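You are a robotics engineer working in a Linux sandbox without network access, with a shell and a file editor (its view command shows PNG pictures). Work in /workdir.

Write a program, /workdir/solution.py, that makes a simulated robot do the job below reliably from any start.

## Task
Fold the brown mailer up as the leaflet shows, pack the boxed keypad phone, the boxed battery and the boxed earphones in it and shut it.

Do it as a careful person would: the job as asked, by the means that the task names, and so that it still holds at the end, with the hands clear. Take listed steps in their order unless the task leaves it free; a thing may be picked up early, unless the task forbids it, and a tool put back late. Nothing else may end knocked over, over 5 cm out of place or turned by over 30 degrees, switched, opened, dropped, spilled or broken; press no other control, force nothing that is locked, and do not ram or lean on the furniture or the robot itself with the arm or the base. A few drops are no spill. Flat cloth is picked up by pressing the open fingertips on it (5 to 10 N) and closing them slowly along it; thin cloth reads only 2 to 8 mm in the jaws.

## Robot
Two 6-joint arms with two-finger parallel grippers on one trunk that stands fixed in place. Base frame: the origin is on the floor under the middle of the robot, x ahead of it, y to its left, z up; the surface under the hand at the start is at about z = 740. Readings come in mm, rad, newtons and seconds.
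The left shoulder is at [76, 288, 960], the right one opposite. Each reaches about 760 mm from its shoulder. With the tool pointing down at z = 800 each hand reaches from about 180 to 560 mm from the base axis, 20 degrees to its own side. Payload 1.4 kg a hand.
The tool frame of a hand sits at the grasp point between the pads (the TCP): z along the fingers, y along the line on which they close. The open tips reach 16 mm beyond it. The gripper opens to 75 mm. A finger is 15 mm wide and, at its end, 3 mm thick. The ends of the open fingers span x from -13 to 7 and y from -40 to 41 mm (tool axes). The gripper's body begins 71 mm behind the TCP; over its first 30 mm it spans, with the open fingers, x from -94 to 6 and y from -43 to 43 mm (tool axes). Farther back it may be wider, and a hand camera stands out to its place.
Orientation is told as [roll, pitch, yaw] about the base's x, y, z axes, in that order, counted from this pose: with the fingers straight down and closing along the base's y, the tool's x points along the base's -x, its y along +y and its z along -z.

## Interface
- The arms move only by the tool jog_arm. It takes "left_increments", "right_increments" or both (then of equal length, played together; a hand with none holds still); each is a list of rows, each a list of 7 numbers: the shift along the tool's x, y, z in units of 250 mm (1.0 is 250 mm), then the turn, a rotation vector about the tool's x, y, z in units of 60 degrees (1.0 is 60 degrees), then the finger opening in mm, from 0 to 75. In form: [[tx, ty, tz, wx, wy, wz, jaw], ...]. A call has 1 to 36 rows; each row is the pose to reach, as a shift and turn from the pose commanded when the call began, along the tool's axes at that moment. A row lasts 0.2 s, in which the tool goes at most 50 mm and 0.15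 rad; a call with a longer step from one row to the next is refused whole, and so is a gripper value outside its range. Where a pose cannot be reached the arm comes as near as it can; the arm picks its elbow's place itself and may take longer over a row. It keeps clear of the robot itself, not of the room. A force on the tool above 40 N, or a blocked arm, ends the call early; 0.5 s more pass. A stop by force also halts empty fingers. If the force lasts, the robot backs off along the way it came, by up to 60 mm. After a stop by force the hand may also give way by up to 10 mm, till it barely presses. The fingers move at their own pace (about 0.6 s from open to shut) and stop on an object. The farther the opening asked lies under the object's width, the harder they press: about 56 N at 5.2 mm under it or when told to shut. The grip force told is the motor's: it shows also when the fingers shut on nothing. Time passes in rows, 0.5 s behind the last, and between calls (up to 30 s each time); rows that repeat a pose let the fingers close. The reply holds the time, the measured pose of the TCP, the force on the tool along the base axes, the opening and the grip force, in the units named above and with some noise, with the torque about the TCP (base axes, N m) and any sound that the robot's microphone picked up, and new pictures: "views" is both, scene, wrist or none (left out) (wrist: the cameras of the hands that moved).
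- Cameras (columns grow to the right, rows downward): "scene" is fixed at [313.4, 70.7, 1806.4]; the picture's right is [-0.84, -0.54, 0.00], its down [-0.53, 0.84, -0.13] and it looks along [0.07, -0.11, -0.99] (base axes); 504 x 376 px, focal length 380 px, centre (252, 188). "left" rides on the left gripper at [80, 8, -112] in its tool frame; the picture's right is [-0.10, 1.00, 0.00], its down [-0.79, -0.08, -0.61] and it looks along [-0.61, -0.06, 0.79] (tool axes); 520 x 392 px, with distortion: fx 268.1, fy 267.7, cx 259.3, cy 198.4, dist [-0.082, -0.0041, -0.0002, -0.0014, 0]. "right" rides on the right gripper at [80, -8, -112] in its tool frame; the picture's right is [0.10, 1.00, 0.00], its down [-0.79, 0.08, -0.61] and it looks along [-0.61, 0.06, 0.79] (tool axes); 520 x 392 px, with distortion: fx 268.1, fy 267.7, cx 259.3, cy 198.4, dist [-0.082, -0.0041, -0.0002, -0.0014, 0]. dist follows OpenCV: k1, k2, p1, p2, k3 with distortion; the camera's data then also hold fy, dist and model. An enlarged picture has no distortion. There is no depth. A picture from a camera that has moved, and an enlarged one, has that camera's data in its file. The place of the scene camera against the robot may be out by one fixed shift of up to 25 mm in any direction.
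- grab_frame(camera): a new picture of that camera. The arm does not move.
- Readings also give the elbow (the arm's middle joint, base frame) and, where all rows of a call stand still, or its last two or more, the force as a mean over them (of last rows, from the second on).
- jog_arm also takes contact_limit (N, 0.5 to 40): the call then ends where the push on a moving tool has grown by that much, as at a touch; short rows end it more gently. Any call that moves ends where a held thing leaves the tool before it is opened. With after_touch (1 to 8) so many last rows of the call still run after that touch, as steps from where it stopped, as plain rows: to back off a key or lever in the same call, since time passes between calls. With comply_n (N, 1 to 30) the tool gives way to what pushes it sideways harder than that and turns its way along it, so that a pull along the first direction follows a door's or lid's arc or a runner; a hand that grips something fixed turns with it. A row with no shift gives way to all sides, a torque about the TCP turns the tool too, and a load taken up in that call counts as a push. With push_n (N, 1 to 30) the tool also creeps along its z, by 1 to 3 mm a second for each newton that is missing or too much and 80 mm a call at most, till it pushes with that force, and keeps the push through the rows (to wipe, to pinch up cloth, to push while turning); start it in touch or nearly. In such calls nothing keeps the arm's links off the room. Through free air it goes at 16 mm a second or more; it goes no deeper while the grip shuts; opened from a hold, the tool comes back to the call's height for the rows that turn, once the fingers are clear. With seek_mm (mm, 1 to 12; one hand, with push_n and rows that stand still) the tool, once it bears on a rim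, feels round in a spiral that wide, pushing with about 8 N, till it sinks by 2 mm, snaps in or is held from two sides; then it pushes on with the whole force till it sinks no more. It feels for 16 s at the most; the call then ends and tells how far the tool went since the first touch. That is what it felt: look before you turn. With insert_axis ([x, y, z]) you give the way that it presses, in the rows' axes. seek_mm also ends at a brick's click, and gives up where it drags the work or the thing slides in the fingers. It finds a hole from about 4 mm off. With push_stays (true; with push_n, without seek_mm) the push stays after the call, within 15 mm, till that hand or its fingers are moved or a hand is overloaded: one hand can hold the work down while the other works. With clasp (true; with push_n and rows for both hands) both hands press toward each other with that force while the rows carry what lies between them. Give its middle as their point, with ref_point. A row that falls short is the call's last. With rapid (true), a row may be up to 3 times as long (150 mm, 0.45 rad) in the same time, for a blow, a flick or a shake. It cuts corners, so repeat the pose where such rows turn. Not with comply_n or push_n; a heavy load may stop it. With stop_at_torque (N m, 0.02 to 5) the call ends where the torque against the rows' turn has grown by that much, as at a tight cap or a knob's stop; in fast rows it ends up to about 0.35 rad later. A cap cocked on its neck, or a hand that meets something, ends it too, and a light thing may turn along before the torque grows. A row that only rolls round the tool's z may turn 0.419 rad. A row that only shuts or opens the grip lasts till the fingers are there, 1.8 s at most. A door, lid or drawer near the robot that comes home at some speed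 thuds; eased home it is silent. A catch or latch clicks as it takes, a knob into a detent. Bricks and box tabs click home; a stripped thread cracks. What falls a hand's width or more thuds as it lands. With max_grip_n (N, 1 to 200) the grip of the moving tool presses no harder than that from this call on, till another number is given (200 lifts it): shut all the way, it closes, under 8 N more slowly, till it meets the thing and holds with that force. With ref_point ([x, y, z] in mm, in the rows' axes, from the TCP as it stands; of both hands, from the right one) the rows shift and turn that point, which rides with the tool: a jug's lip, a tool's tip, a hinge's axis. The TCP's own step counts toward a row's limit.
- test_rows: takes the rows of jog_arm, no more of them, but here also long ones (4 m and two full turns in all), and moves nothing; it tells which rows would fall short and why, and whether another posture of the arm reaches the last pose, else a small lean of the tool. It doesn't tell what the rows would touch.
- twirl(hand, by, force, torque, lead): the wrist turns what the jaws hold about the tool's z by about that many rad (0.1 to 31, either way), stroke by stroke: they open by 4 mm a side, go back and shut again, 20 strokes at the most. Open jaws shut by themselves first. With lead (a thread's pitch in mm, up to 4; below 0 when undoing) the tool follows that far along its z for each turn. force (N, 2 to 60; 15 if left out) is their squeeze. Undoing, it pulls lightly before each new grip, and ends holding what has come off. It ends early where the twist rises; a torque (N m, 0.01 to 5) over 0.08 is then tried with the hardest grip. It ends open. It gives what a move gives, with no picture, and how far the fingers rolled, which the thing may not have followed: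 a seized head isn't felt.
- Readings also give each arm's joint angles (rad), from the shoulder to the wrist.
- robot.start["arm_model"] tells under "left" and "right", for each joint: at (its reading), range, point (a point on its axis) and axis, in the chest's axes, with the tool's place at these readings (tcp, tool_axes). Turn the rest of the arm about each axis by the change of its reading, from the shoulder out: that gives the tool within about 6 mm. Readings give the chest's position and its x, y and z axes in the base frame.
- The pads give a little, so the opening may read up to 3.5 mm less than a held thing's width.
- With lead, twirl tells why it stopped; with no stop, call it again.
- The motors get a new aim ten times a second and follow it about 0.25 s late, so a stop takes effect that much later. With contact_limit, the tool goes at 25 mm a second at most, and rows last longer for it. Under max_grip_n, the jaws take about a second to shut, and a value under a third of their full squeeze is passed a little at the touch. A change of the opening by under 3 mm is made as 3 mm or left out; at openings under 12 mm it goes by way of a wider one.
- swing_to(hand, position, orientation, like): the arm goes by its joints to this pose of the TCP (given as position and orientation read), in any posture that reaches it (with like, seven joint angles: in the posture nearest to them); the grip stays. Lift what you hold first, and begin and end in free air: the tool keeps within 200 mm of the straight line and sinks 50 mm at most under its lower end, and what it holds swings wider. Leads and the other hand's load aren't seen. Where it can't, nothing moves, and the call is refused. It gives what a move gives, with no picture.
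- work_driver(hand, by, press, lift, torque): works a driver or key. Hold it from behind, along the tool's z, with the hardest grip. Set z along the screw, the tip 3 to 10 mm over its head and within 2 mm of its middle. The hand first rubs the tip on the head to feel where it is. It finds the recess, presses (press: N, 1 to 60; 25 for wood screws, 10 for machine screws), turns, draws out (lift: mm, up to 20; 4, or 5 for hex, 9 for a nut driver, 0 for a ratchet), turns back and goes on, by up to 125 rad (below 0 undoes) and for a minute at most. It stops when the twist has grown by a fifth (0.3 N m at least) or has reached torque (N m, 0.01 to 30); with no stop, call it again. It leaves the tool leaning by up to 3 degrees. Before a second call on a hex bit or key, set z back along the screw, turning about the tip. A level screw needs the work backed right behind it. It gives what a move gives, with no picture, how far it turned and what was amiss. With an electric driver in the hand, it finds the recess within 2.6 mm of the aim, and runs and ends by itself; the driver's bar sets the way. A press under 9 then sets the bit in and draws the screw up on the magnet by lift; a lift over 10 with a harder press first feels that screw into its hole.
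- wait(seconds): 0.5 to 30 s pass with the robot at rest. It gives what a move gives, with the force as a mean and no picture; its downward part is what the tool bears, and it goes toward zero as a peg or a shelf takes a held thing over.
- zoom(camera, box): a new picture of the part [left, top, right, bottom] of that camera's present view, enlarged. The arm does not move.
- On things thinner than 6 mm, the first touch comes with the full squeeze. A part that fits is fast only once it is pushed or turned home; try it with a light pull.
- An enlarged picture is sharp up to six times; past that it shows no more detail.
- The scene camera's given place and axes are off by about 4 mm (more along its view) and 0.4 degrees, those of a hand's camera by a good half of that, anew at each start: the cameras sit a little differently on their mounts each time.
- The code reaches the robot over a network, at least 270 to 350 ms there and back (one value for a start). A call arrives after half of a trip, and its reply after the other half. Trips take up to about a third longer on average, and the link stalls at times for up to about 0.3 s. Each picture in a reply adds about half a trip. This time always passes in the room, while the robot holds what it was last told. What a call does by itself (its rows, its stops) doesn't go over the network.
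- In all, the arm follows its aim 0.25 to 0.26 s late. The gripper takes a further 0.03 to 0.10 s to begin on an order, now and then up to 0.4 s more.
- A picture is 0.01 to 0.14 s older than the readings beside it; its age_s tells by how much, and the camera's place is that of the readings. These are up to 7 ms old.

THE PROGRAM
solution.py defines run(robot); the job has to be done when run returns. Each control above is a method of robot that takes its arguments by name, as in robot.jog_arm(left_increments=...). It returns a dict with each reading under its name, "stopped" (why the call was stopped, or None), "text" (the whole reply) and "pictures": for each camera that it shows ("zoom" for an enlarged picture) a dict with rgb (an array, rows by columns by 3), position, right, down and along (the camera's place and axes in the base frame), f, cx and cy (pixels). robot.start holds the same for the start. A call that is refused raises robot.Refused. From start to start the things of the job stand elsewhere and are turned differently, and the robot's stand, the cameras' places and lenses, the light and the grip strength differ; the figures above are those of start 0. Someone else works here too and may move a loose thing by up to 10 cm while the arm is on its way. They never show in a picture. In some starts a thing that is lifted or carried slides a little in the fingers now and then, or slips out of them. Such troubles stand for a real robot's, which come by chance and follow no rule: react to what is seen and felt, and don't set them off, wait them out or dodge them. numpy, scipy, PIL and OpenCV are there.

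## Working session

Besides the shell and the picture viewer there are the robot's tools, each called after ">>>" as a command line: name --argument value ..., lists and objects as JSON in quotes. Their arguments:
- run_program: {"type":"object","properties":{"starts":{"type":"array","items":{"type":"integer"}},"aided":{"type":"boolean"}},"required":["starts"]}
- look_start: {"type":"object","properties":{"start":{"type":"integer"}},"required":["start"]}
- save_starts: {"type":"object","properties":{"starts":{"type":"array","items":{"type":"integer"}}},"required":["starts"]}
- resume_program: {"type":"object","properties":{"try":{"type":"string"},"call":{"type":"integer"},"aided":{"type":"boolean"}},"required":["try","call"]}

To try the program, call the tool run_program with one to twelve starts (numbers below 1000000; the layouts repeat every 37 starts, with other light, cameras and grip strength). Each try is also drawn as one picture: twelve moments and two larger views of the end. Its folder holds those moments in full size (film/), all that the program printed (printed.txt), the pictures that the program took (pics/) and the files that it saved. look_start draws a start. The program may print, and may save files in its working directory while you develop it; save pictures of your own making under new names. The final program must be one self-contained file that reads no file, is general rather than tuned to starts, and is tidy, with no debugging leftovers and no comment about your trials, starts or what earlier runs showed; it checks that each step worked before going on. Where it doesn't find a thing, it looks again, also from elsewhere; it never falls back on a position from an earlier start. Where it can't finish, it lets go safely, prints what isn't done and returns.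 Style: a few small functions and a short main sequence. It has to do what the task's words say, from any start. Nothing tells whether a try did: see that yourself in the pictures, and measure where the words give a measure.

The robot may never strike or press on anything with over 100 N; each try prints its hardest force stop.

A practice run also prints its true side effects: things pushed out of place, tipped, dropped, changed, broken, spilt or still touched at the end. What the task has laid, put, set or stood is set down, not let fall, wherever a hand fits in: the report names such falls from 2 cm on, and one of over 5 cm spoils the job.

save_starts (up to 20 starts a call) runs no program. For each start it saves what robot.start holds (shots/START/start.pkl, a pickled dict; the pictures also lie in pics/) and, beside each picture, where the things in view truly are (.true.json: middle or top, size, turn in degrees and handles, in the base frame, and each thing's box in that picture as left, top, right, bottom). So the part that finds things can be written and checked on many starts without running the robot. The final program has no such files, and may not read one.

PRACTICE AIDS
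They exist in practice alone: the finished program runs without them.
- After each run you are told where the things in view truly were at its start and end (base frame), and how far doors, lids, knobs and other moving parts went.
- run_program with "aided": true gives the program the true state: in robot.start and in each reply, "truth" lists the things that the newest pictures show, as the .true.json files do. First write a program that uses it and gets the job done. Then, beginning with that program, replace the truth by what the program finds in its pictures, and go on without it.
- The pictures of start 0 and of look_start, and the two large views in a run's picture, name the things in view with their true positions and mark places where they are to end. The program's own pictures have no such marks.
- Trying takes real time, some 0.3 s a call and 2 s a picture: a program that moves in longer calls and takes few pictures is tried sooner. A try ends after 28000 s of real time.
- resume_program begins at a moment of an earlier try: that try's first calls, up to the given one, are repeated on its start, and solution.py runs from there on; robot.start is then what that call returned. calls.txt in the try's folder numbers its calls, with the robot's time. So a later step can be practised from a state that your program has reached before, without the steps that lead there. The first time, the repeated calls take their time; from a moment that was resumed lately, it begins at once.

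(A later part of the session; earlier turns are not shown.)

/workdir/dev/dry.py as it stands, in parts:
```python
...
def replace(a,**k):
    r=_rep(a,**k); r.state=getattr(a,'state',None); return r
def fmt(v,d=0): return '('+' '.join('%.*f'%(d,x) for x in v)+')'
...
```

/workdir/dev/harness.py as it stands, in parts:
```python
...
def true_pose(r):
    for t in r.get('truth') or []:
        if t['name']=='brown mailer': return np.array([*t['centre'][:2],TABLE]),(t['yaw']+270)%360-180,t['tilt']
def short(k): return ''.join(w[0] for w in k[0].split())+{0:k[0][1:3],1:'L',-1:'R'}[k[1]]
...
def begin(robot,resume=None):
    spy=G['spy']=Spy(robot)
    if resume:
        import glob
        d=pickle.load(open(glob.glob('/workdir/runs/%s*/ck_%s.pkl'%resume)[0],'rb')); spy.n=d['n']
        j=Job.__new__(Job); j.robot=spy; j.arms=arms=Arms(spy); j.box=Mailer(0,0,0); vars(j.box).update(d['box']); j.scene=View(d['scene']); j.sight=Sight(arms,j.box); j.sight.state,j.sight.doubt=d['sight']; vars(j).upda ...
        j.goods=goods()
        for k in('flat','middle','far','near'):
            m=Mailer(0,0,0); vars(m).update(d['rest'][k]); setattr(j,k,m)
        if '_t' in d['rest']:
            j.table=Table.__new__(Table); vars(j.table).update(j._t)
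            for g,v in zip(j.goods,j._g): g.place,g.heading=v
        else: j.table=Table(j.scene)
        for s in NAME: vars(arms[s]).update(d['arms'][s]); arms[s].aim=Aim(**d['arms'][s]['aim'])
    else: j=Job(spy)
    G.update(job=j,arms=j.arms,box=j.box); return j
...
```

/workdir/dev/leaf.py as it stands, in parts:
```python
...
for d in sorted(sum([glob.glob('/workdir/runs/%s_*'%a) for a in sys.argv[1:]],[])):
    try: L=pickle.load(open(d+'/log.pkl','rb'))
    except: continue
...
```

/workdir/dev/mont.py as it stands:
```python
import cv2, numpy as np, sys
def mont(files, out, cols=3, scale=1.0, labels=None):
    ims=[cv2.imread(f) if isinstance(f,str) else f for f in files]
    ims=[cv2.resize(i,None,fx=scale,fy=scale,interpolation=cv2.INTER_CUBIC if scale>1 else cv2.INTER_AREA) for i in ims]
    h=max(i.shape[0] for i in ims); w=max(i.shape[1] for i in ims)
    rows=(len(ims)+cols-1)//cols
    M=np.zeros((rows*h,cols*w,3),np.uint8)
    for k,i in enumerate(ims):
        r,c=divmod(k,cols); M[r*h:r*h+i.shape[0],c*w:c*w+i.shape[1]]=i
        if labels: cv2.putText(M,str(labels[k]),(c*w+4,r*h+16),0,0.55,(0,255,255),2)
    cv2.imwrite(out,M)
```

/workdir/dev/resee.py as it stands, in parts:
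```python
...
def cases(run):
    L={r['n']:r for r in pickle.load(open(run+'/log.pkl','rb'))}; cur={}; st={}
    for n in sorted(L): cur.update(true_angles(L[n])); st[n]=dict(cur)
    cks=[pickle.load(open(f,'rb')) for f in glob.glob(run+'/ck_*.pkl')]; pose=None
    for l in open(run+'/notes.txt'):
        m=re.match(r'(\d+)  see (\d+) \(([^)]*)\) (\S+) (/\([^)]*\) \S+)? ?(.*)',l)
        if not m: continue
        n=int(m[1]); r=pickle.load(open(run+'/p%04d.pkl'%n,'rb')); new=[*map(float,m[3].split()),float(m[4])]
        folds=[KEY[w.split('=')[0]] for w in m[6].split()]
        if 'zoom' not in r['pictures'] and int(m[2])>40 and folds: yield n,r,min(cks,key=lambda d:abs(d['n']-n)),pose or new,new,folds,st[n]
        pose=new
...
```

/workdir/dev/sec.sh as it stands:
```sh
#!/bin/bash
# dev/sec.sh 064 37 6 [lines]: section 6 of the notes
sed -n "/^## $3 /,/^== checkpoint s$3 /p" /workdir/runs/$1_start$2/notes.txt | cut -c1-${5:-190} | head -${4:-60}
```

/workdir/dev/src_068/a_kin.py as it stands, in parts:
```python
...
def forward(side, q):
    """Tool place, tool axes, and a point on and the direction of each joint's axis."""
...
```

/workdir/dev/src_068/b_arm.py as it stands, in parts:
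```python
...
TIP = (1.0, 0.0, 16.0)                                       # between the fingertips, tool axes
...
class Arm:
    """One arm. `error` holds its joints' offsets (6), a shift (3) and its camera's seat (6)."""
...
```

View /workdir/dev/b.png

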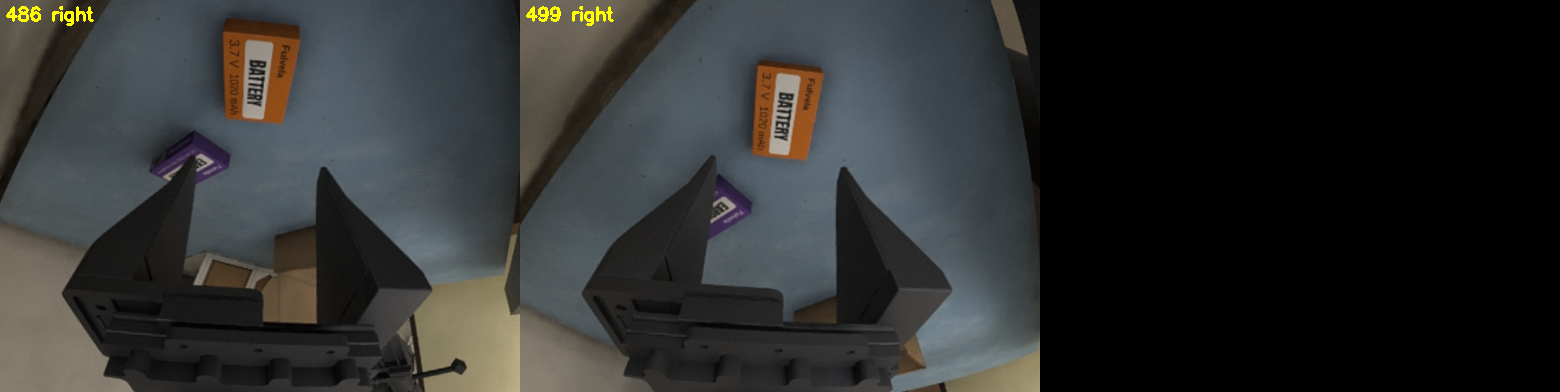

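View /workdir/dev/a.png

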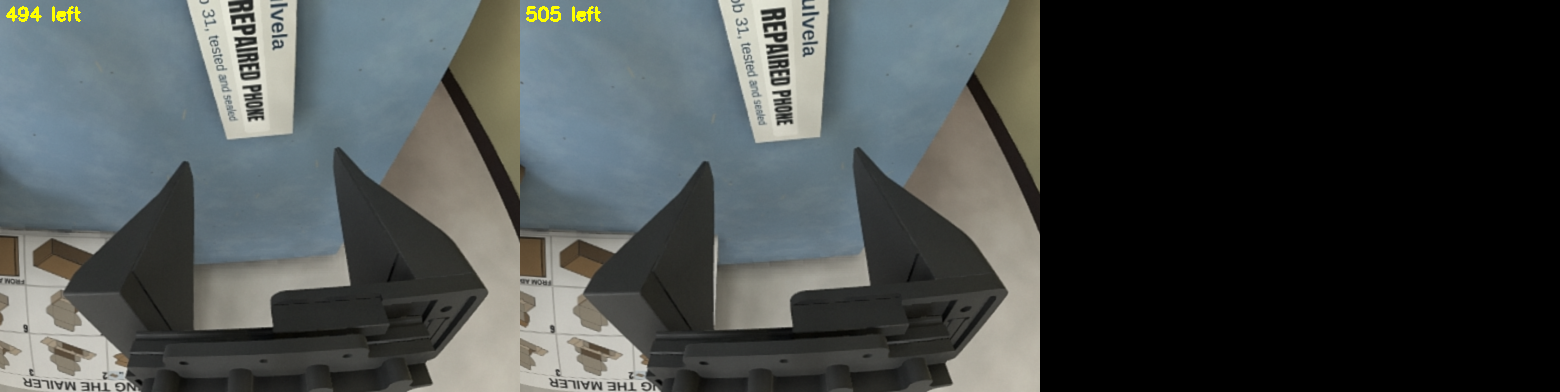

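```bash
cd /workdir; cat > dev/gd.py <<'E'
# python dev/gd.py RUN:START from to side : goods and tip, call by call
import sys,pickle,glob; sys.path.insert(0,'/workdir/dev')
from dry import *
run=glob.glob('/workdir/runs/%s*'%sys.argv[1].replace(':','_start'))[0]; L=pickle.load(open(run+'/log.pkl','rb')); a,b=map(int,sys.argv[2:4]); side={'l':1,'r':-1}[sys.argv[4]]
ck=sorted((pickle.load(open(f,'rb')) for f in glob.glob(run+'/ck_*.pkl')),key=lambda d:abs(d['n']-a))[0]
for r in L:
    if a<=r['n']<=b and 'right_position' in r:
        arm=Arm(side,r); p,R,P,H=forward(side,arm.q+ck['arms'][side]['error'][:6]); p=p+ck['arms'][side]['error'][6:9]
        T=' '.join('%s%s%d'%(t['name'].split()[-1][0],fmt(t['centre']),t['yaw']) for t in r.get('truth') or [] if t['name'].startswith('boxed') or t['name']=='brown mailer')
        print(r['n'],'tip',fmt(p+R@TIP),'z',fmt(R[:,2],2),'x',fmt(R[:,0],2),'w%.0f'%arm.width,T,(r['stopped'] or '')[:60])
E
sed -n '/^## 1 /,/^## 2 /p' runs/068_start44/notes.txt; python dev/gd.py 068:44 10 50 r; echo; python dev/gd.py 068:23 10 50 r; echo;  python dev/gd.py 068:25 10 40 r; python dev/gd.py 068:93 474 478 r;python dev/gd.py 068:93 514 520 r
```

```text
## 1 laying it out
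20 hover phone (420 391 740) 97 True  
21 grip l(117 322 12) F(-0.1 0.1 -0.6) w53.4 g53  
24 down l(114 341 13) F(0.6 -0.0 -2.6) w53.4 g53  
28 hover battery (363 -236 740) 170 True  
29 grip r(29 300 12) F(0.1 0.1 -0.6) w42.9 g53  
32 down r(19 385 12) F(0.3 -0.2 -2.4) w42.9 g53  
39 hover earphones (491 -212 740) 109 True  
40 grip r(157 283 13) F(-0.1 -0.0 -0.7) w43.8 g53  
43 down r(161 374 13) F(0.5 0.1 -2.2) w43.8 g53  
49 found 358 (364.7 42.1) 1.5 M(370 38) h2 t0 rL=1.1
53 found 383 (391.4 27.4) 2.1 M(396 24) h2 t0 
   real 276
== checkpoint s1 53 t=0
## 2 raising the back wall
11 tip (270 -329 900) z (0.00 0.00 -1.00) x (-1.00 0.01 -0.00) w0 m(325 61 741)-87 p(426 388 749)98 b(370 -238 748)-9 e(557 -141 748)109 
13 tip (270 -329 899) z (-0.00 -0.00 -1.00) x (-1.00 0.00 0.00) w75 m(325 61 741)-87 p(426 388 749)98 b(370 -238 748)-9 e(557 -141 748)109 
15 tip (270 -329 899) z (-0.00 -0.00 -1.00) x (-1.00 0.00 0.00) w75 m(325 61 741)-87 p(426 388 749)98 b(370 -238 748)-9 e(557 -141 748)109 
17 tip (270 -329 899) z (-0.00 -0.00 -1.00) x (-1.00 0.00 0.00) w75 m(325 61 741)-87 p(426 388 749)98 b(370 -238 748)-9 e(557 -141 748)109 
19 tip (270 -329 899) z (-0.00 -0.00 -1.00) x (-1.00 0.00 0.00) w75 m(325 61 741)-87 p(426 388 749)98 b(370 -238 748)-9 e(557 -141 748)109 
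20 tip (270 -329 899) z (-0.00 -0.00 -1.00) x (-1.00 0.00 0.00) w75 m(325 61 741)-87 p(426 388 749)98 b(370 -238 748)-9 e(557 -141 748)109 
21 tip (270 -329 899) z (-0.00 -0.00 -1.00) x (-1.00 0.00 0.00) w75 m(325 61 741)-87 p(425 388 750)98 b(370 -238 748)-9 e(557 -141 748)109 
22 tip (270 -329 899) z (-0.00 -0.00 -1.00) x (-1.00 0.00 0.00) w75 m(325 61 741)-87 p(422 387 775)98 b(370 -238 748)-9 e(557 -141 748)109 
23 tip (270 -329 899) z (-0.00 0.00 -1.00) x (-1.00 0.00 0.00) w75 m(325 61 741)-87 p(422 408 773)1 b(370 -238 748)-9 e(557 -141 748)109 
24 tip (270 -329 899) z (-0.00 0.00 -1.00) x (-1.00 0.00 0.00) w75 m(325 61 741)-87 p(420 408 750)1 b(370 -238 748)-9 e(557 -141 748)109 
25 tip (270 -329 899) z (-0.00 0.00 -1.00) x (-1.00 0.00 0.00) w75 m(325 61 741)-87 p(420 408 749)1 b(370 -238 748)-9 e(557 -141 748)109 
26 tip (270 -329 899) z (-0.00 0.00 -1.00) x (-1.00 0.00 0.00) w75 m(325 61 741)-87 p(420 408 749)1 b(370 -238 748)-9 e(557 -141 748)109 
27 tip (270 -329 899) z (-0.00 -0.00 -1.00) x (-1.00 -0.00 0.00) w68 m(325 61 741)-87 p(420 408 749)1 b(370 -238 748)-9 e(557 -141 748)109 
28 tip (364 -236 820) z (0.25 -0.04 -0.97) x (-0.95 0.16 -0.26) w68 m(325 61 741)-87 p(420 408 749)1 b(370 -238 748)-9 e(557 -141 748)109 
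29 tip (365 -235 745) z (0.26 -0.04 -0.97) x (-0.95 0.16 -0.26) w43 m(325 61 741)-87 p(420 408 749)1 b(370 -237 748)-9 e(557 -141 748)109 
30 tip (361 -235 774) z (0.25 -0.04 -0.97) x (-0.95 0.16 -0.25) w43 m(325 61 741)-87 p(420 408 749)1 b(366 -238 776)-9 e(557 -141 748)109 
31 tip (362 -320 771) z (0.26 -0.01 -0.97) x (-0.97 -0.01 -0.26) w43 m(325 61 741)-87 p(420 408 749)1 b(367 -320 774)1 e(557 -141 748)109 
32 tip (359 -320 745) z (0.26 -0.00 -0.97) x (-0.97 -0.00 -0.26) w43 m(325 61 741)-87 p(420 408 749)1 b(365 -321 748)1 e(557 -141 748)109 
33 tip (359 -319 817) z (0.25 -0.00 -0.97) x (-0.97 -0.00 -0.25) w53 m(325 61 741)-87 p(420 408 749)1 b(365 -321 748)1 e(557 -141 748)109 
34 tip (270 -328 899) z (-0.00 0.00 -1.00) x (-1.00 -0.00 0.00) w0 m(325 61 741)-87 p(420 408 749)1 b(365 -321 748)1 e(557 -141 748)109 
35 tip (552 -142 772) z (0.18 0.17 -0.97) x (-0.69 -0.68 -0.25) w0 m(325 61 741)-87 p(420 408 749)1 b(365 -321 748)1 e(557 -141 748)109 
36 tip (496 -213 815) z (0.17 0.16 -0.97) x (-0.69 -0.69 -0.23) w0 m(325 61 741)-87 p(420 408 749)1 b(365 -321 748)1 e(499 -215 748)109 
37 tip (272 -331 901) z (-0.00 0.00 -1.00) x (-1.00 -0.01 0.00) w0 m(325 61 741)-87 p(420 408 749)1 b(365 -321 748)1 e(499 -215 748)109 
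38 tip (271 -330 901) z (-0.00 0.00 -1.00) x (-1.00 -0.01 0.00) w70 m(325 61 741)-87 p(420 408 749)1 b(365 -321 748)1 e(499 -215 748)109 
39 tip (498 -212 822) z (-0.08 0.25 -0.97) x (0.31 -0.92 -0.26) w70 m(325 61 741)-87 p(420 408 749)1 b(365 -321 748)1 e(499 -215 748)109 
40 tip (491 -211 746) z (-0.08 0.25 -0.97) x (0.32 -0.91 -0.26) w44 m(325 61 741)-87 p(420 408 749)1 b(365 -321 748)1 e(498 -215 749)109 
41 tip (488 -212 773) z (-0.09 0.24 -0.97) x (0.32 -0.91 -0.26) w44 m(325 61 741)-87 p(420 408 749)1 b(365 -321 748)1 e(495 -215 775)109 
42 tip (502 -303 772) z (0.27 0.00 -0.96) x (-0.96 -0.01 -0.27) w44 m(325 61 741)-87 p(420 408 749)1 b(365 -321 748)1 e(508 -302 774)1 
43 tip (501 -303 746) z (0.26 -0.00 -0.97) x (-0.97 -0.00 -0.26) w44 m(325 61 741)-87 p(420 408 749)1 b(365 -321 748)1 e(507 -302 749)1 
44 tip (499 -303 814) z (0.25 0.00 -0.97) x (-0.97 -0.01 -0.25) w55 m(325 61 741)-87 p(420 408 749)1 b(365 -321 748)1 e(507 -302 748)1 
45 tip (270 -329 900) z (-0.00 0.00 -1.00) x (-1.00 0.00 0.00) w0 m(325 61 741)-87 p(420 408 749)1 b(365 -321 748)1 e(507 -302 748)1 
46 tip (307 -149 755) z (0.18 0.25 -0.95) x (-0.48 -0.82 -0.31) w0 m(325 61 741)-87 p(420 408 749)1 b(365 -321 748)1 e(507 -302 748)1 
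47 tip (380 -191 792) z (0.17 0.26 -0.95) x (-0.47 -0.83 -0.31) w0 m(370 38 742)-88 p(420 408 749)1 b(365 -321 748)1 e(507 -302 748)1 
48 tip (269 -329 899) z (-0.00 0.00 -1.00) x (-1.00 -0.01 0.00) w0 m(370 38 742)-88 p(420 408 749)1 b(365 -321 748)1 e(507 -302 748)1 
50 tip (407 -170 755) z (0.18 0.25 -0.95) x (-0.48 -0.82 -0.31) w0 m(370 38 742)-88 p(420 408 749)1 b(365 -321 748)1 e(507 -302 748)1 

11 tip (273 -328 903) z (-0.00 0.00 -1.00) x (-1.00 0.01 0.00) w0 m(359 -262 741)-81 p(713 -169 749)-18 b(143 -497 748)-4 e(306 -545 748)-2 
13 tip (272 -329 902) z (0.00 0.00 -1.00) x (-1.00 0.00 -0.00) w75 m(359 -262 741)-81 p(713 -169 749)-18 b(143 -497 748)-4 e(306 -545 748)-2 
15 tip (272 -329 902) z (0.00 0.00 -1.00) x (-1.00 0.00 -0.00) w75 m(359 -262 741)-81 p(713 -169 749)-18 b(143 -497 748)-4 e(306 -545 748)-2 
18 tip (401 -231 972) z (0.09 -0.17 -0.98) x (-0.93 0.33 -0.15) w75 m(359 -262 741)-81 p(713 -169 749)-18 b(143 -497 748)-4 e(306 -545 748)-2 
21 tip (479 -300 970) z (0.42 0.08 -0.90) x (-0.91 0.02 -0.42) w75 m(359 -262 741)-81 p(713 -169 749)-18 b(143 -497 748)-4 e(306 -545 748)-2 
24 tip (290 -240 971) z (-0.13 -0.05 -0.99) x (-0.76 0.64 0.07) w75 m(359 -262 741)-81 p(713 -169 749)-18 b(143 -497 748)-4 e(306 -545 748)-2 
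27 tip (270 -329 899) z (-0.00 -0.01 -1.00) x (-1.00 -0.00 0.00) w75 m(359 -262 741)-81 p(713 -169 749)-18 b(143 -497 748)-4 e(306 -545 748)-2 
29 tip (705 -169 772) z (0.70 0.16 -0.69) x (-0.71 0.06 -0.70) w0 m(359 -262 741)-81 p(713 -169 749)-18 b(143 -497 748)-4 e(306 -545 748)-2 
30 tip (637 -229 815) z (0.70 0.15 -0.70) x (-0.72 0.06 -0.70) w0 m(293 -280 742)-85 p(651 -227 749)-20 b(143 -497 748)-4 e(306 -545 748)-2 
31 tip (271 -330 899) z (-0.00 0.01 -1.00) x (-1.00 0.00 0.00) w0 m(293 -280 742)-85 p(651 -227 749)-20 b(143 -497 748)-4 e(306 -545 748)-2 
32 tip (271 -330 899) z (0.00 0.00 -1.00) x (-1.00 -0.00 -0.00) w75 m(293 -280 742)-85 p(651 -227 749)-20 b(143 -497 748)-4 e(306 -545 748)-2 
35 tip (399 -231 974) z (0.09 -0.17 -0.98) x (-0.93 0.33 -0.14) w75 m(293 -280 742)-85 p(651 -227 749)-20 b(143 -497 748)-4 e(306 -545 748)-2 
38 tip (481 -301 971) z (0.43 0.08 -0.90) x (-0.90 0.02 -0.43) w75 m(293 -280 742)-85 p(651 -227 749)-20 b(143 -497 748)-4 e(306 -545 748)-2 
41 tip (290 -242 972) z (-0.13 -0.05 -0.99) x (-0.76 0.64 0.07) w75 m(293 -280 742)-85 p(651 -227 749)-20 b(143 -497 748)-4 e(306 -545 748)-2 
44 tip (271 -329 902) z (-0.00 0.00 -1.00) x (-1.00 0.00 0.00) w75 m(293 -280 742)-85 p(651 -227 749)-20 b(143 -497 748)-4 e(306 -545 748)-2 
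45 tip (642 -232 823) z (0.55 -0.18 -0.82) x (-0.77 0.27 -0.58) w75 m(293 -280 742)-85 p(651 -227 749)-20 b(143 -497 748)-4 e(306 -545 748)-2 
46 tip (658 -229 748) z (0.54 -0.20 -0.82) x (-0.77 0.27 -0.58) w53 m(293 -280 742)-85 p(652 -226 750)-19 b(143 -497 748)-4 e(306 -545 748)-2 
47 tip (650 -231 764) z (0.51 -0.20 -0.84) x (-0.79 0.27 -0.55) w53 m(291 -281 742)-85 p(643 -227 765)-19 b(143 -497 748)-4 e(306 -545 748)-2 
48 tip (558 -424 765) z (0.56 -0.00 -0.83) x (-0.83 0.01 -0.56) w53 m(291 -281 742)-85 p(554 -423 765)0 b(143 -497 748)-4 e(306 -545 748)-2 
49 tip (559 -424 749) z (0.56 0.00 -0.83) x (-0.83 0.00 -0.56) w53 m(291 -281 742)-85 p(557 -423 751)0 b(143 -497 748)-4 e(306 -545 748)-2 
50 tip (562 -423 815) z (0.57 -0.00 -0.82) x (-0.82 0.00 -0.57) w63 m(291 -281 742)-85 p(557 -423 751)0 b(143 -497 748)-4 e(306 -545 748)-2 

11 tip (270 -330 901) z (0.00 -0.00 -1.00) x (-1.00 -0.00 -0.00) w0 m(378 -311 741)-159 p(667 -74 749)-38 b(143 -520 748)-139 e(254 -584 748)-12 
13 tip (269 -330 901) z (0.00 0.00 -1.00) x (-1.00 -0.00 -0.00) w75 m(378 -311 741)-159 p(667 -74 749)-38 b(143 -520 748)-139 e(254 -584 748)-12 
15 tip (269 -330 901) z (0.00 0.00 -1.00) x (-1.00 -0.00 -0.00) w75 m(378 -311 741)-159 p(667 -74 749)-38 b(143 -520 748)-139 e(254 -584 748)-12 
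17 tip (269 -330 901) z (0.00 0.00 -1.00) x (-1.00 -0.00 -0.00) w75 m(378 -311 741)-159 p(667 -74 749)-38 b(143 -520 748)-139 e(254 -584 748)-12 
19 tip (665 -73 775) z (0.57 0.17 -0.80) x (-0.62 0.73 -0.29) w0 m(378 -311 741)-159 p(667 -74 749)-38 b(143 -520 748)-139 e(254 -584 748)-12 
20 tip (625 -154 814) z (0.56 0.16 -0.81) x (-0.61 0.74 -0.28) w0 m(378 -311 741)-159 p(634 -151 749)-39 b(143 -520 748)-139 e(254 -584 748)-12 
21 tip (272 -330 900) z (0.00 0.00 -1.00) x (-1.00 -0.00 -0.00) w0 m(378 -311 741)-159 p(634 -151 749)-39 b(143 -520 748)-139 e(254 -584 748)-12 
22 tip (271 -330 899) z (-0.00 -0.00 -1.00) x (-1.00 0.00 0.00) w75 m(378 -311 741)-159 p(634 -151 749)-39 b(143 -520 748)-139 e(254 -584 748)-12 
23 tip (630 -157 823) z (0.53 -0.40 -0.74) x (-0.59 0.46 -0.67) w75 m(378 -311 741)-159 p(634 -151 749)-39 b(143 -520 748)-139 e(254 -584 748)-12 
24 tip (271 -330 900) z (-0.00 -0.00 -1.00) x (-1.00 -0.00 0.00) w0 m(378 -311 741)-159 p(634 -151 749)-39 b(143 -520 748)-139 e(254 -584 748)-12 
25 tip (271 -329 900) z (-0.00 -0.00 -1.00) x (-1.00 0.00 0.00) w75 m(378 -311 741)-159 p(634 -151 749)-39 b(143 -520 748)-139 e(254 -584 748)-12 
27 tip (271 -329 900) z (-0.00 -0.00 -1.00) x (-1.00 0.00 0.00) w75 m(378 -311 741)-159 p(634 -151 749)-39 b(143 -520 748)-139 e(254 -584 748)-12 
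28 tip (636 -153 823) z (0.53 -0.41 -0.75) x (-0.58 0.46 -0.67) w75 m(378 -311 741)-159 p(634 -151 749)-39 b(143 -520 748)-139 e(254 -584 748)-12 
29 tip (271 -330 900) z (0.00 -0.00 -1.00) x (-1.00 0.00 -0.00) w0 m(378 -311 741)-159 p(634 -151 749)-39 b(143 -520 748)-139 e(254 -584 748)-12 
30 tip (270 -329 899) z (0.00 -0.00 -1.00) x (-1.00 0.00 -0.00) w75 m(378 -311 741)-159 p(634 -151 749)-39 b(143 -520 748)-139 e(254 -584 748)-12 
32 tip (270 -329 899) z (0.00 -0.00 -1.00) x (-1.00 0.00 -0.00) w75 m(378 -311 741)-159 p(634 -151 749)-39 b(143 -520 748)-139 e(254 -584 748)-12 
33 tip (636 -153 824) z (0.53 -0.42 -0.74) x (-0.58 0.47 -0.67) w75 m(378 -311 741)-159 p(634 -151 749)-39 b(143 -520 748)-139 e(254 -584 748)-12 
34 tip (272 -330 899) z (0.00 -0.00 -1.00) x (-1.00 -0.00 -0.00) w0 m(378 -311 741)-159 p(634 -151 749)-39 b(143 -520 748)-139 e(254 -584 748)-12 
35 tip (402 -575 755) z (0.17 0.26 -0.95) x (-0.48 -0.82 -0.31) w0 m(378 -311 741)-159 p(634 -151 749)-39 b(143 -520 748)-139 e(254 -584 748)-12 
36 tip (634 -359 743) z (0.31 0.18 -0.93) x (-0.49 -0.81 -0.32) w0 m(426 -222 742)-125 p(655 -130 749)-64 b(143 -520 748)-139 e(254 -584 748)-12 
37 tip (642 -349 788) z (0.36 0.20 -0.91) x (-0.46 -0.81 -0.36) w0 m(426 -222 742)-125 p(655 -130 749)-64 b(143 -520 748)-139 e(254 -584 748)-12 
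38 tip (271 -329 900) z (0.00 0.00 -1.00) x (-1.00 -0.00 -0.00) w0 m(426 -222 742)-125 p(655 -130 749)-64 b(143 -520 748)-139 e(254 -584 748)-12 
40 tip (331 -415 756) z (0.18 0.25 -0.95) x (-0.47 -0.83 -0.31) w0 m(426 -222 742)-125 p(655 -130 749)-64 b(143 -520 748)-139 e(254 -584 748)-12 
474 tip (405 -196 882) z (0.14 0.71 -0.70) x (-0.99 0.03 -0.16) w0 m(416 2 741)-89 p(427 10 752)91 b(409 33 770)-179 e(699 -279 748)-90 
475 tip (710 -276 773) z (0.71 0.16 -0.69) x (-0.70 0.06 -0.71) w0 m(416 2 741)-89 p(427 10 752)91 b(409 33 770)-179 e(699 -279 748)-90 
476 tip (666 -278 746) z (0.66 0.16 -0.73) x (-0.75 0.07 -0.66) w0 m(416 2 741)-89 p(427 10 752)91 b(409 33 770)-179 e(697 -279 748)-90 stopped in row 11 (right hand): the force on the tool passed
477 tip (664 -278 745) z (0.65 0.16 -0.74) x (-0.76 0.07 -0.65) w0 m(416 2 741)-89 p(427 10 752)91 b(409 33 770)-179 e(697 -279 748)-90 
478 tip (664 -278 745) z (0.65 0.16 -0.74) x (-0.76 0.07 -0.65) w0 m(416 2 741)-89 p(427 10 752)91 b(409 33 770)-179 e(697 -279 748)-90 
514 tip (270 -328 902) z (0.01 -0.00 -1.00) x (-1.00 -0.00 -0.01) w70 m(416 2 741)-89 p(427 10 752)91 b(409 33 770)-179 e(684 -279 748)-89 
515 tip (526 -291 825) z (-0.00 0.50 -0.87) x (0.02 -0.87 -0.50) w70 m(416 2 741)-89 p(427 10 752)91 b(409 33 770)-179 e(684 -279 748)-89 
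516 tip (271 -328 901) z (0.01 0.00 -1.00) x (-1.00 -0.00 -0.01) w0 m(416 2 741)-89 p(427 10 752)91 b(409 33 770)-179 e(684 -279 748)-89 
517 tip (694 -273 772) z (0.70 0.15 -0.69) x (-0.71 0.06 -0.70) w0 m(416 2 741)-89 p(427 10 752)91 b(409 33 770)-179 e(684 -279 748)-89 
518 tip (643 -276 745) z (0.66 0.16 -0.73) x (-0.75 0.07 -0.66) w0 m(416 2 741)-89 p(427 10 752)91 b(409 33 770)-179 e(676 -279 748)-89 stopped in row 12 (right hand): the force on the tool passed
519 tip (641 -275 745) z (0.65 0.16 -0.74) x (-0.75 0.07 -0.65) w0 m(416 2 741)-89 p(427 10 752)91 b(409 33 770)-179 e(676 -279 748)-89 
520 tip (641 -275 744) z (0.65 0.16 -0.74) x (-0.75 0.07 -0.65) w0 m(416 2 741)-89 p(427 10 752)91 b(409 33 770)-179 e(676 -279 748)-89 
```

```bash
cd /workdir; cat dev/dry.py | head -120; cat dev/x23.py; grep -n "TROUBLE\|STOP\| ! " runs/068_start{43,34,2,44,48,49}/notes.txt | grep -v heard | cut -c1-260
```

```text
import sys,glob,inspect,copy,os
sys.path.insert(0,'/workdir/dev')
for _f in sorted(glob.glob('/workdir/src/*.py')): exec(compile(open(_f).read(),_f,'exec'))
exec(open('/workdir/dev/clear.py').read())
from mont import mont
np.set_printoptions(precision=2,suppress=True,linewidth=200)
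_aim=Mailer.aim
def _aim2(s,*a,**k):
    r=_aim(s,*a,**k); r.state=dict(s.angle) if getattr(s,'copy',0) else None; return r
_fo=Mailer.folded
def _fo2(s,a):
    r=_fo(s,a); r.copy=1; return r
Mailer.folded=_fo2
Mailer.aim=_aim2
_rep=replace
def replace(a,**k):
    r=_rep(a,**k); r.state=getattr(a,'state',None); return r
def fmt(v,d=0): return '('+' '.join('%.*f'%(d,x) for x in v)+')'
class DryArm:
    def __init__(s,side): s.side=side; s.aim=Aim(np.array([300,250.*side,960]),np.diag([-1.,1,-1]),75); s.width=3; s.squeeze=0; s.name=NAME[side]
    def tip(s): return s.aim.point
    def force(s): return np.array(s.aim.force,float)
class DryArms:
    def __init__(s,box,quiet=False): s.arm={k:DryArm(k) for k in NAME}; s.box=box; s.state=dict(box.angle); s.quiet=quiet; s.shots=[]; s.reply={'stopped':None,'text':''}; s.all=[]; s.rowcount=0; s.clicks=0; s.out=[]
    def __getitem__(s,k): return s.arm[k]
    def move(s,ways,step=40,views='none',**o):
        line=[f for f in inspect.stack(0)[1:5] if f.function not in('move','look','follow')][0]; b=copy.copy(s.box); W={};M={k:(9,0) for k in ways};D={k:0 for k in ways};G=(999,);TL={k:(0,0) for k in ways};Y={k:(0,0) for k in ways}
        for n in range(max(map(len,ways.values()))):
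            legs={k:(s[k].aim,w[min(n,len(w)-1)]) for k,w in ways.items()}
            new=[getattr(w[n],'state',None) for w in ways.values() if n<len(w)]; new=[x for x in new if x]; st=dict(new[0]) if new else s.state
            if new: st={k:max((x[k] for x in new),key=lambda v:abs(v-s.box.angle[k])) for k in st}
            parts=max(gap((a.place(e.tip),a.R),(e.point,e.R),12,.15) for a,e in legs.values())
            s.rowcount+=max(gap((a.place(e.tip),a.R),(e.point,e.R),step,.125) for a,e in legs.values())
            for t in np.arange(1,parts+1)/parts:
                b.angle={k:s.state[k]+t*(st[k]-s.state[k]) for k in st}
                A={k:legs[k][0].toward(legs[k][1],t) if k in legs else s[k].aim for k in NAME}; A0=A; A={k:within_reach(k,A[k]) for k in A}; TL={k:max(TL[k],(np.degrees(np.linalg.norm(rotvec(A[k].R@A0[k].R.T))),n)) for k in ways}; Q={k:q_cmd(k,A[k]) for k in NAME}; QT={k:q_true(k,A[k])[0] for k in NAME}
                G=min(G,armgap(QT[1],QT[-1],A[1].jaw,A[-1].jaw)+(n,))
                for k in NAME:
                    if k in ways:
                        q=Q[k][0]; j=np.r_[q-LOW,HIGH-q]; M[k]=min(M[k],(Q[k][1],'%d:q%d'%(n,j.argmin()%6+1) if j.min()<=Q[k][1]+1e-6 else '%d:far'%n),key=lambda x:x[0]); D[k]=max(D[k],Q[k][2])
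                        tr=trunk(k,q,A[k].jaw); a_,b_,r_,_=caps(k,q,A[k].jaw); Y[k]=max(Y[k],((np.maximum(a_[:,1]*k,b_[:,1]*k)+r_).max(),n))
                        if tr<float(os.environ.get("TR",15)): M[k]=min(M[k],(tr/1000-1,'%d:trunk'%n),key=lambda x:x[0])
                    for key,d in clearance(b,k,A[k]).items():
                        if d<{'tip':-1.6,'fing':1.5}.get(key[0],7) and d<W.get((k,)+key,(99,))[0]: W[(k,)+key]=(d,n)
            s.state=st
            for k in ways: s[k].aim=legs[k][1]
            s.all.append((b.place,b.heading,dict(st),{k:s[k].aim for k in NAME}))
        key='%s:%d'%(line.function,line.lineno)
        if not s.out or s.out[-1][0]!=key: s.out.append([key,{},0])
        rec=s.out[-1][1]; c=s.out[-1][2]; s.out[-1][2]+=len(max(ways.values(),key=len))
        def put(k,v,t):
            if v<rec.get(k,(1e9,))[0]: rec[k]=(v,t)
        for k in ways:
            if M[k][0]<.2: put((k,'m'),M[k][0],'%s m%.2f[%s+%d]'%(NAME[k][0],*M[k],c))
            if Y[k][0]>float(os.environ.get('WIDE',405)): put((k,'y'),-Y[k][0],'%s wide%.0f@%d'%(NAME[k][0],Y[k][0],Y[k][1]+c))
            if TL[k][0]>1: put((k,'t'),-TL[k][0],'%s tilt%.0f@%d'%(NAME[k][0],TL[k][0],TL[k][1]+c))
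            if D[k]>.16: put((k,'d'),-D[k],'%s dq%.2f'%(NAME[k][0],D[k]))
        if G[0]<28: put('g',G[0],'gap%d[%d,%d]@%d'%(*G[:3],G[3]+c))
        for k,v in W.items():
            if k[0] in ways and (v[0]<-4.5 or k[1] not in('tip','fing')): put((k[0],k[1].replace('tip','fing'),k[2]),v[0],'%s.%s-%s=%.0f@%d'%(NAME[k[0]][0],k[1],k[2],v[0],v[1]+c))
        return True
    def show(s,idx,out='/workdir/dev/a.png',views=((200,25),(270,5),(180,5)),**k):
        ims=[]
        for i in idx:
            b=copy.copy(s.box); b.place,b.heading,b.angle,A=s.all[i]; ims+=draw(b,A,views,**k)
        mont(ims,out,len(views) if len(views)>1 else 3)
def note(*a,**k): pass
def variant(side): return 1
def main(job):
    b=job.box; fake_goods(job,int(o.get('k',0))); print(*[(fmt(g.place[:2]),g.heading) for g in (job.flat,job.far,job.near)])
    def at(g): b.place=g.place+np.r_[OFF[:2],0]; b.heading=g.heading+OFF[2]
    P=int(o.get('p',1))
    at(job.flat); job.move({s:[aside(job,s)] for s in NAME}); nudge(job,Mailer(*b.place[:2]+5,b.heading)); at(job.flat); job.move({s:[aside(job,s)] for s in NAME}); job.move({-P:[gate(job,-P)]})
    job.move({-P: hold(job, -P, (30, 48), (14, -22), -90, (0, -3, -17))}, 25); scrape(job,P,'back ear',83,149.5,48)
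    b.angle[ear(BACK,P)]=12; pry(job,BACK,P)
    if P<0: job.move({LEFT:[gate(job,LEFT)]}); job.move({s:[aside(job,s)] for s in NAME})
    at(job.middle); job.move({RIGHT:[gate(job,RIGHT)]}); b.angle[BACK]=26; push_back(job); b.angle[BACK]=55; push_back(job); b.angle[BACK]=85
    job.move({s:[before(job,s)] for s in NAME}); nudge(job,job.far)
    at(job.far); job.move({s:[before(job,s)] for s in NAME}); job.move({-P:[gate(job,-P)]}); b.angle[ear(FRONT,P)]=12; pry(job,FRONT,P)
    if P<0: job.move({LEFT:[gate(job,LEFT)]}); job.move({s:[aside(job,s)] for s in NAME})
    job.move({RIGHT:[gate(job,RIGHT)]}); b.angle[FRONT]=36; push_front(job); b.angle[FRONT]=90
    if 'short' in o: return
    at(job.near)
    for s in NAME:
        b.angle.update({ear(BACK,s):-14,ear(FRONT,s):-36}); hold_front(job,-s); b.angle[BACK]=80
        for wall, below, postures in EAR_STROKES: bend(job, s, ear(wall, s), (74 * END[wall], 139), postures, 1.5, 25 + 5 * END[wall])
        let_go(job,-s); job.move({s:[aside(job,s)] for s in NAME})
    for s in NAME:
        hold_front(job,-s); b.angle[BACK]=80; square_back(job,s); lift_side(job,s); b.angle.update({('outer',s):24,('rim',s):5}); roll_side(job,s); lock_side(job,s); b.angle.update({('rim',s):80,('inner',s):99}); let_go(job,-s); job.move({s:[aside(job,s)] for s in NAME}); press_rim(job,s); job.move({s:[aside(job,s)] for s in NAME})
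    b.angle[TUCK]=0; job.measure=lambda w,f:job.move(w); fold_tuck(job); b.angle[TUCK]=76
    for s in NAME: fold_wing(job,s); b.angle['wing',s]=86
    job.move({s:[above(job,s)] for s in NAME}); tuck_in(job)
import os
OFF=eval(os.environ.get('OFF','0,0,0'))
runs/068_start43/notes.txt:102:  STOP 393 stopped in row 6 (left hand): the held thing left the tool; the commanded pose is now the measured o
runs/068_start43/notes.txt:124:  STOP 459 stopped in row 5 (left hand): the force on the tool passed its limit at 40 N (the readings are from 
runs/068_start43/notes.txt:125:459 TROUBLE an arm met something unforeseen @fold_side:1281 lock_side:1234 move:708 l(-58 47 40) F(0.0 0.0 0.0) w2.3 g60 r(-18 93 26) F(0.0 -0.0 0.0) w14.2 g0 M(436 15) h0 t0 iR=98.9 rR=80.4
runs/068_start34/notes.txt:94:  STOP 372 stopped in row 6 (left hand): the held thing left the tool; the commanded pose is now the measured o
runs/068_start34/notes.txt:104:  STOP 382 stopped in row 6 (left hand): the held thing left the tool; the commanded pose is now the measured o
runs/068_start34/notes.txt:128:  STOP 444 stopped in row 5 (right hand): the held thing left the tool; the commanded pose is now the measured 
runs/068_start2/notes.txt:92:  STOP 368 stopped in row 6 (left hand): the held thing left the tool; the commanded pose is now the measured o
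runs/068_start2/notes.txt:99:  STOP 375 stopped in row 5 (left hand): the held thing left the tool; the commanded pose is now the measured o
runs/068_start44/notes.txt:97:  STOP 376 stopped in row 5 (left hand): the held thing left the tool; the commanded pose is now the measured o
runs/068_start44/notes.txt:106:  STOP 385 stopped in row 11 (left hand): the held thing left the tool; the commanded pose is now the measured 
runs/068_start44/notes.txt:139:  STOP 455 stopped in row 11 (right hand): the held thing left the tool; the commanded pose is now the measured
runs/068_start44/notes.txt:227:  STOP 641 stopped in row 2 (left hand): the held thing left the tool; the commanded pose is now the measured o
runs/068_start48/notes.txt:98:  STOP 389 stopped in row 5 (left hand): the held thing left the tool; the commanded pose is now the measured o
runs/068_start48/notes.txt:107:  STOP 398 stopped in row 10 (left hand): the held thing left the tool; the commanded pose is now the measured 
runs/068_start48/notes.txt:137:  STOP 462 stopped in row 4 (right hand): the held thing left the tool; the commanded pose is now the measured 
runs/068_start49/notes.txt:97:  STOP 359 stopped in row 5 (left hand): the held thing left the tool; the commanded pose is now the measured o
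runs/068_start49/notes.txt:121:  STOP 417 stopped in row 5 (right hand): the held thing left the tool; the commanded pose is now the measured 
```

```bash
cd /workdir; for s in 41 24 34 2 44 93 48 43 49; do echo "== $s"; dev/sec.sh 068 $s 6 40 200 | grep -E "90 (75|90|105|160)|^[0-9]+ (14|7|13|wedge16|up|on|hard|slid|ease-8|caged)|click|TROUBLE" | cut -c1-150 | head -0; done; cat dev/lock.py | head -30; python dev/lock.py 068; sed -n 108,150p runs/068_start43/notes.txt | cut -c1-200; cat /tmp/leant.py; python /tmp/leant.py 068 2>&1 | tail
```

```text
== 41
== 24
== 34
== 2
== 44
== 93
== 48
== 43
== 49
import pickle,sys,numpy as np,glob,re
exec(open('/workdir/dev/harness.py').read().split("G={'seen'")[0].replace('np.set_print','TABLE=740;np.set_print'))
for d in sorted(glob.glob('/workdir/runs/%s*'%sys.argv[1])):
    L={r['n']:r for r in pickle.load(open(d+'/log.pkl','rb'))}; cur={}; st={}
    for n in sorted(L): cur.update(true_angles(L[n])); st[n]=dict(cur)
    out=[]
    for l in open(d+'/notes.txt'):
        m=re.match(r'(\d+) (under|again|astride|90 160|14|7|13|wedge\d+|ease\S+|hard|shut|slid|caged|up|on) ([lr])\(([^)]*)\) F\(([^)]*)\)( w[\d.]+ g\d+)?',l)
        if 'heard' in l and out: out.append('C'*l.count('click'))
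        if l.startswith('## 8'): break
        if not m: continue
        n=int(m[1]); s=1 if m[3]=='l' else -1; a=st[n]
        if m[2] in('under','again','astride'):
            if out: print(d[-2:],' '.join(out))
            out=['%s-%s'%(m[2],m[3])]; continue
        if not out: continue
        o,r,i=np.radians([a['outer',s],a['rim',s],a['inner',s]])
        y=98.2+63.1*np.cos(o)+6.8*np.cos(o+r)+62.9*np.cos(o+r+i); z=1.5+63.1*np.sin(o)+6.8*np.sin(o+r)+62.9*np.sin(o+r+i)
        if m[2]=='90 160': out.append('b%.0f r%.0f'%(a['back',0],a['rim',s]))
        elif m[2]=='up': out.append('|up o%.0f'%a['outer',s])
        elif m[2] in('eased','caged') and len(sys.argv)<3: pass
        else: out.append('|%s %.1f,%.1f%s'%(m[2].replace('wedge','W').replace('ease','E'),y,z,'' if not m[6] else m[6].split()[1]))
    if out: print(d[-2:],' '.join(out))
t2 under-l b86 r99 |14 85.5,4.3g10 |7 91.9,3.1g29 |13 90.6,3.0g0 CC |W16 91.9,2.8g2 |E12 91.8,2.6g2 |E4 91.8,2.4g1 |E-8 91.8,2.4g0 |up o90 |on 91.9,1.2
t2 under-r b88 r98 |14 82.1,4.4g15 |7 91.9,3.9g24 |13 90.8,3.0g0 CC |W16 91.8,2.8g2 |E12 91.9,2.5g2 |E4 91.9,2.6g1 |E-8 91.9,2.6g0 |up o90 |on 91.8,1.4
24 under-l b86 r98 |14 86.3,4.3g4 |7 91.9,4.2g28 |13 89.2,4.2g0 |W16 89.3,4.2g4 |W24 90.1,4.1g6 |W32 91.8,3.7g7 |W40 91.8,3.4g16 CC |E12 91.9,2.7g3 |E4 91.8,2.6g1 |E-8 91.0,2.6g1 |up o90 |on 91.9,1.7
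24 under-r b89 r98 |14 82.8,4.4g13 |7 91.9,4.2g26 |13 89.5,4.2g0 |W16 89.9,4.1g6 |W24 91.8,3.6g5 CC |W32 91.8,2.9g17 |E12 91.8,2.7g2 |E4 91.8,2.6g0 |E-8 91.8,2.6g0 |up o90 |on 91.8,1.5
34 under-l b86 r99 |14 87.6,4.3g0 |7 91.9,4.1g16 |13 88.1,4.2g0 |W16 89.0,4.2g5 |W24 90.4,4.1g6 |W32 91.8,3.7g9 |W40 91.8,3.3g13 CC |E12 91.9,2.8g2 |E4 91.0,2.7g1 |E-8 91.1,2.7g0 |up o90 |on 91.9,1.3
34 under-r b88 r98 |14 84.0,4.3g5 |7 91.9,3.9g20 |13 90.7,3.2g0 CC |W16 91.9,2.9g2 |E12 91.9,2.7g2 |E4 91.8,2.7g1 |E-8 91.8,2.7g1 |up o90 |on 91.8,1.5
41 under-l b86 r98 |14 87.8,4.3g0 |7 91.8,4.1g28 |13 90.5,4.1g0 |W16 90.5,4.1g5 |W24 91.8,3.8g6 |W32 91.9,3.3g17 |W40 91.9,3.1g15 CC |E12 91.9,2.6g12 |E4 91.8,2.7g0 |E-8 90.7,2.7g0 |up o90 |on 91.8,2.0
41 under-r b89 r99 CC |14 90.6,2.8g0 |up o90 |on 91.9,1.2
43 under-l b86 r99 CC |14 90.7,2.9g0 |up o90 |on 90.7,1.9
43 under-r b89 r99 CC |on 91.9,1.2
44 under-l b86 r98 |14 86.3,4.3g8 |7 91.9,4.3g30 |13 88.1,4.2g0 |W16 89.5,4.1g6 |W24 90.6,4.1g6 |W32 91.9,3.5g8 |W40 91.8,3.2g16 CC |E12 91.8,2.9g3 |E4 91.8,2.9g1 |E-8 91.4,2.9g1 |up o90 |on 91.8,1.7
44 under-r b89 r99 |14 81.9,4.4g13 |7 91.9,4.1g20 |13 89.5,4.1g0 |W16 89.8,4.1g5 |W24 91.8,3.8g5 |W32 91.9,3.1g14 |W40 91.8,2.9g16 CC |E12 91.8,2.9g3 |E4 91.8,3.0g1 |E-8 91.8,3.0g0 |up o90 |on 91.8,1.6
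48 under-l b86 r99 |14 88.3,4.2g0 |7 91.9,4.1g39 |13 90.5,4.1g0 |W16 90.5,4.1g5 |W24 91.9,3.6g6 |W32 91.9,3.3g9 |W40 91.9,3.0g19 CC |E12 91.8,2.9g3 |E4 91.8,2.9g2 |E-8 91.3,2.9g1 |up o90 |on 92.0,1.4
48 under-r b88 r99 |14 81.4,4.4g16 |7 91.9,3.3g24 CC |13 90.7,2.8g0 |W16 91.9,2.6g3 |E12 91.9,2.3g7 |E4 91.9,2.3g2 |E-8 91.1,2.4g0 |up o90 |on 91.9,1.2
49 under-l b86 r99 |14 82.0,4.4g10 |7 91.9,3.7g31 |13 90.8,3.0g0 CC |W16 91.9,2.7g3 |E12 91.9,2.4g3 |E4 91.9,2.4g1 |E-8 91.7,2.4g0 |up o90 |on 91.8,1.4
49 under-r b89 r98 |14 87.1,4.3g0 |7 91.9,3.6g34 |13 90.7,3.2g0 CC |W16 91.8,2.9g2 |E12 91.9,2.7g2 |E4 91.9,2.7g1 |E-8 91.9,2.7g0 |up o90 |on 91.8,1.7
93 under-l b86 r99 |14 86.8,4.3g0 |7 91.8,4.1g14 |13 88.8,4.2g1 |W16 88.8,4.2g5 |W24 90.6,4.1g5 |W32 91.8,3.2g8 |W40 91.8,2.9g17 CC |E12 91.8,2.8g2 |E4 91.9,2.9g2 |E-8 91.8,2.9g1 |up o90 |on 91.8,1.6
93 under-r b88 r99 CC |14 90.7,2.9g0 |up o90 |on 91.9,1.1
== checkpoint s6 401 t=803
## 7 folding the right wall
402  see 464 (430.0 22.0) 0.6 /(437 18) 0 oR=0.4/0.3
406  see 267 (429.5 19.8) 0.9 /(435 18) 1 bac=88.8/88.1
414 square r(47 122 118) F(-0.5 -1.0 0.3) l(-61 49 37) F(0.1 -1.5 -12.2) w2.6 g60 M(434 17) h0 t1 wR=8.7 fro=90.6 bac=91.2
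415 off r(73 186 116) F(-0.2 -0.2 0.8)  wR=1.2
418 lifted r(-35 146 114) F(-0.4 -1.2 1.2) w55.8 g0 l(-61 49 37) F(0.2 -1.5 -12.3) w2.6 g59 M(434 18) h0 t0 fro=89.5 iR=8.1 rR=10.5 feR=87 oR=57.3
420  see 256 (428.1 18.8) 0.7 /(434 18) 0 oR=24.6/None rR=3.6/2.5
422 under r(-22 213 42) F(1.2 -1.7 0.2)  iR=1 rR=2.5 oR=24.7 feR=82.3 bac=89
434 88 25 r(-21 83 115) F(0.2 -1.2 0.5)  iR=6.5 rR=9.3 feR=90 oR=90.4
445 90 75 r(-23 46 85) F(0.6 -0.1 -2.5) w60.1 g0  iR=11 rR=61.2 beR=89.6
446 90 90 r(-23 47 69) F(0.2 0.5 -1.5) w60.1 g0  rR=84.3 oR=85.8
449 90 105 r(-22 50 56) F(1.1 -1.7 -3.8) w51.2 g0  iR=23.5 rR=88.3 oR=84.2
451 90 130 r(-20 54 39) F(0.9 -1.0 -3.2) w42.2 g1  feR=90 iR=30.3 rR=99.7 oR=90.4 beR=90
458 90 160 r(-19 72 23) F(-1.2 0.6 -1.7) w25.7 g2  iR=59.7
  ! 459 heard click, click
  STOP 459 stopped in row 5 (left hand): the force on the tool passed its limit at 40 N (the readings are from 
459 TROUBLE an arm met something unforeseen @fold_side:1281 lock_side:1234 move:708 l(-58 47 40) F(0.0 0.0 0.0) w2.3 g60 r(-18 93 26) F(0.0 -0.0 0.0) w14.2 g0 M(436 15) h0 t0 iR=98.9 rR=80.4
469  see 314 (430.7 16.2) 0.6 /(436 16) 0 
469 found 314 (430.7 16.2) 0.6 M(436 16) h0 t0 
470  see 440 (428.9 18.1) 0.9 /(436 16) 0 oR=92.8/89.6
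472 on r(-14 84 62) F(0.3 -1.0 -13.6)  rR=94.9 iR=85.5
   real 2318
== checkpoint s7 473 t=933
## 8 packing the phone
474  see 466 (428.3 18.9) 0.8 /(436 16) 0 
476 hover phone (322 412 740) 0 True  rR=93.7
477 grip l(-103 397 13) F(1.0 -0.4 -3.3) w53.5 g59  
480 down l(7 4 28) F(2.8 -1.6 -6.1) w53.1 g59  
484  see 481 (429.2 20.1) 1.0 /(436 16) 0 
486 share 0.92  
   real 2374
== checkpoint s8 486 t=968
## 9 packing the battery
487  see 486 (429.1 19.8) 0.9 /(436 16) 0 
489 hover battery (338 -318 740) 1 True  
490 grip r(-97 337 12) F(0.7 -0.1 -2.0) w42.9 g60  
493 down r(-0 -33 38) F(0.8 -0.4 -2.8) w42.9 g60  
497  see 481 (428.4 18.7) 0.7 /(436 16) 0 
499 share 0.82  
   real 2425
== checkpoint s9 499 t=999
## 10 packing the earphones
import pickle,glob,re
for f in sorted(glob.glob('/workdir/runs/06[3-6]*/log.pkl')):
    L=pickle.load(open(f,'rb'))
    for r in L:
        t=r.get('text','')
        m=re.search(r'[^\n.]*leant[^\n]*',t)
        if m: print(f.split('/')[-2],r['n'],m[0][:160],'|',[round(x) for x in r['left_position']],[round(x) for x in r['right_position']])
066_start48 564 the right forearm leant on something, up to 29 N | [268, 326, 915] [363, -385, 849]
066_start48 570 the right forearm leant on something, up to 8 N | [270, 324, 916] [360, -387, 976]
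066_start48 575 the right forearm leant on something, up to 13 N | [270, 324, 916] [377, -386, 829]
066_start48 581 the right forearm leant on something, up to 7 N | [268, 324, 918] [375, -387, 956]
066_start48 592 the right forearm leant on something, up to 8 N | [269, 324, 916] [346, -385, 980]
066_start48 603 the right forearm leant on something, up to 8 N | [271, 324, 917] [343, -385, 986]
066_start58 414 the right forearm leant on something, up to 11 N | [367, 39, 795] [397, -269, 811]
066_start58 415 the right forearm leant on something, up to 6 N | [367, 39, 795] [392, -236, 780]
066_start70 426 the right forearm leant on something, up to 14 N | [358, 40, 795] [401, -266, 821]
066_start70 427 the right forearm leant on something, up to 13 N | [358, 40, 795] [393, -241, 785]
```

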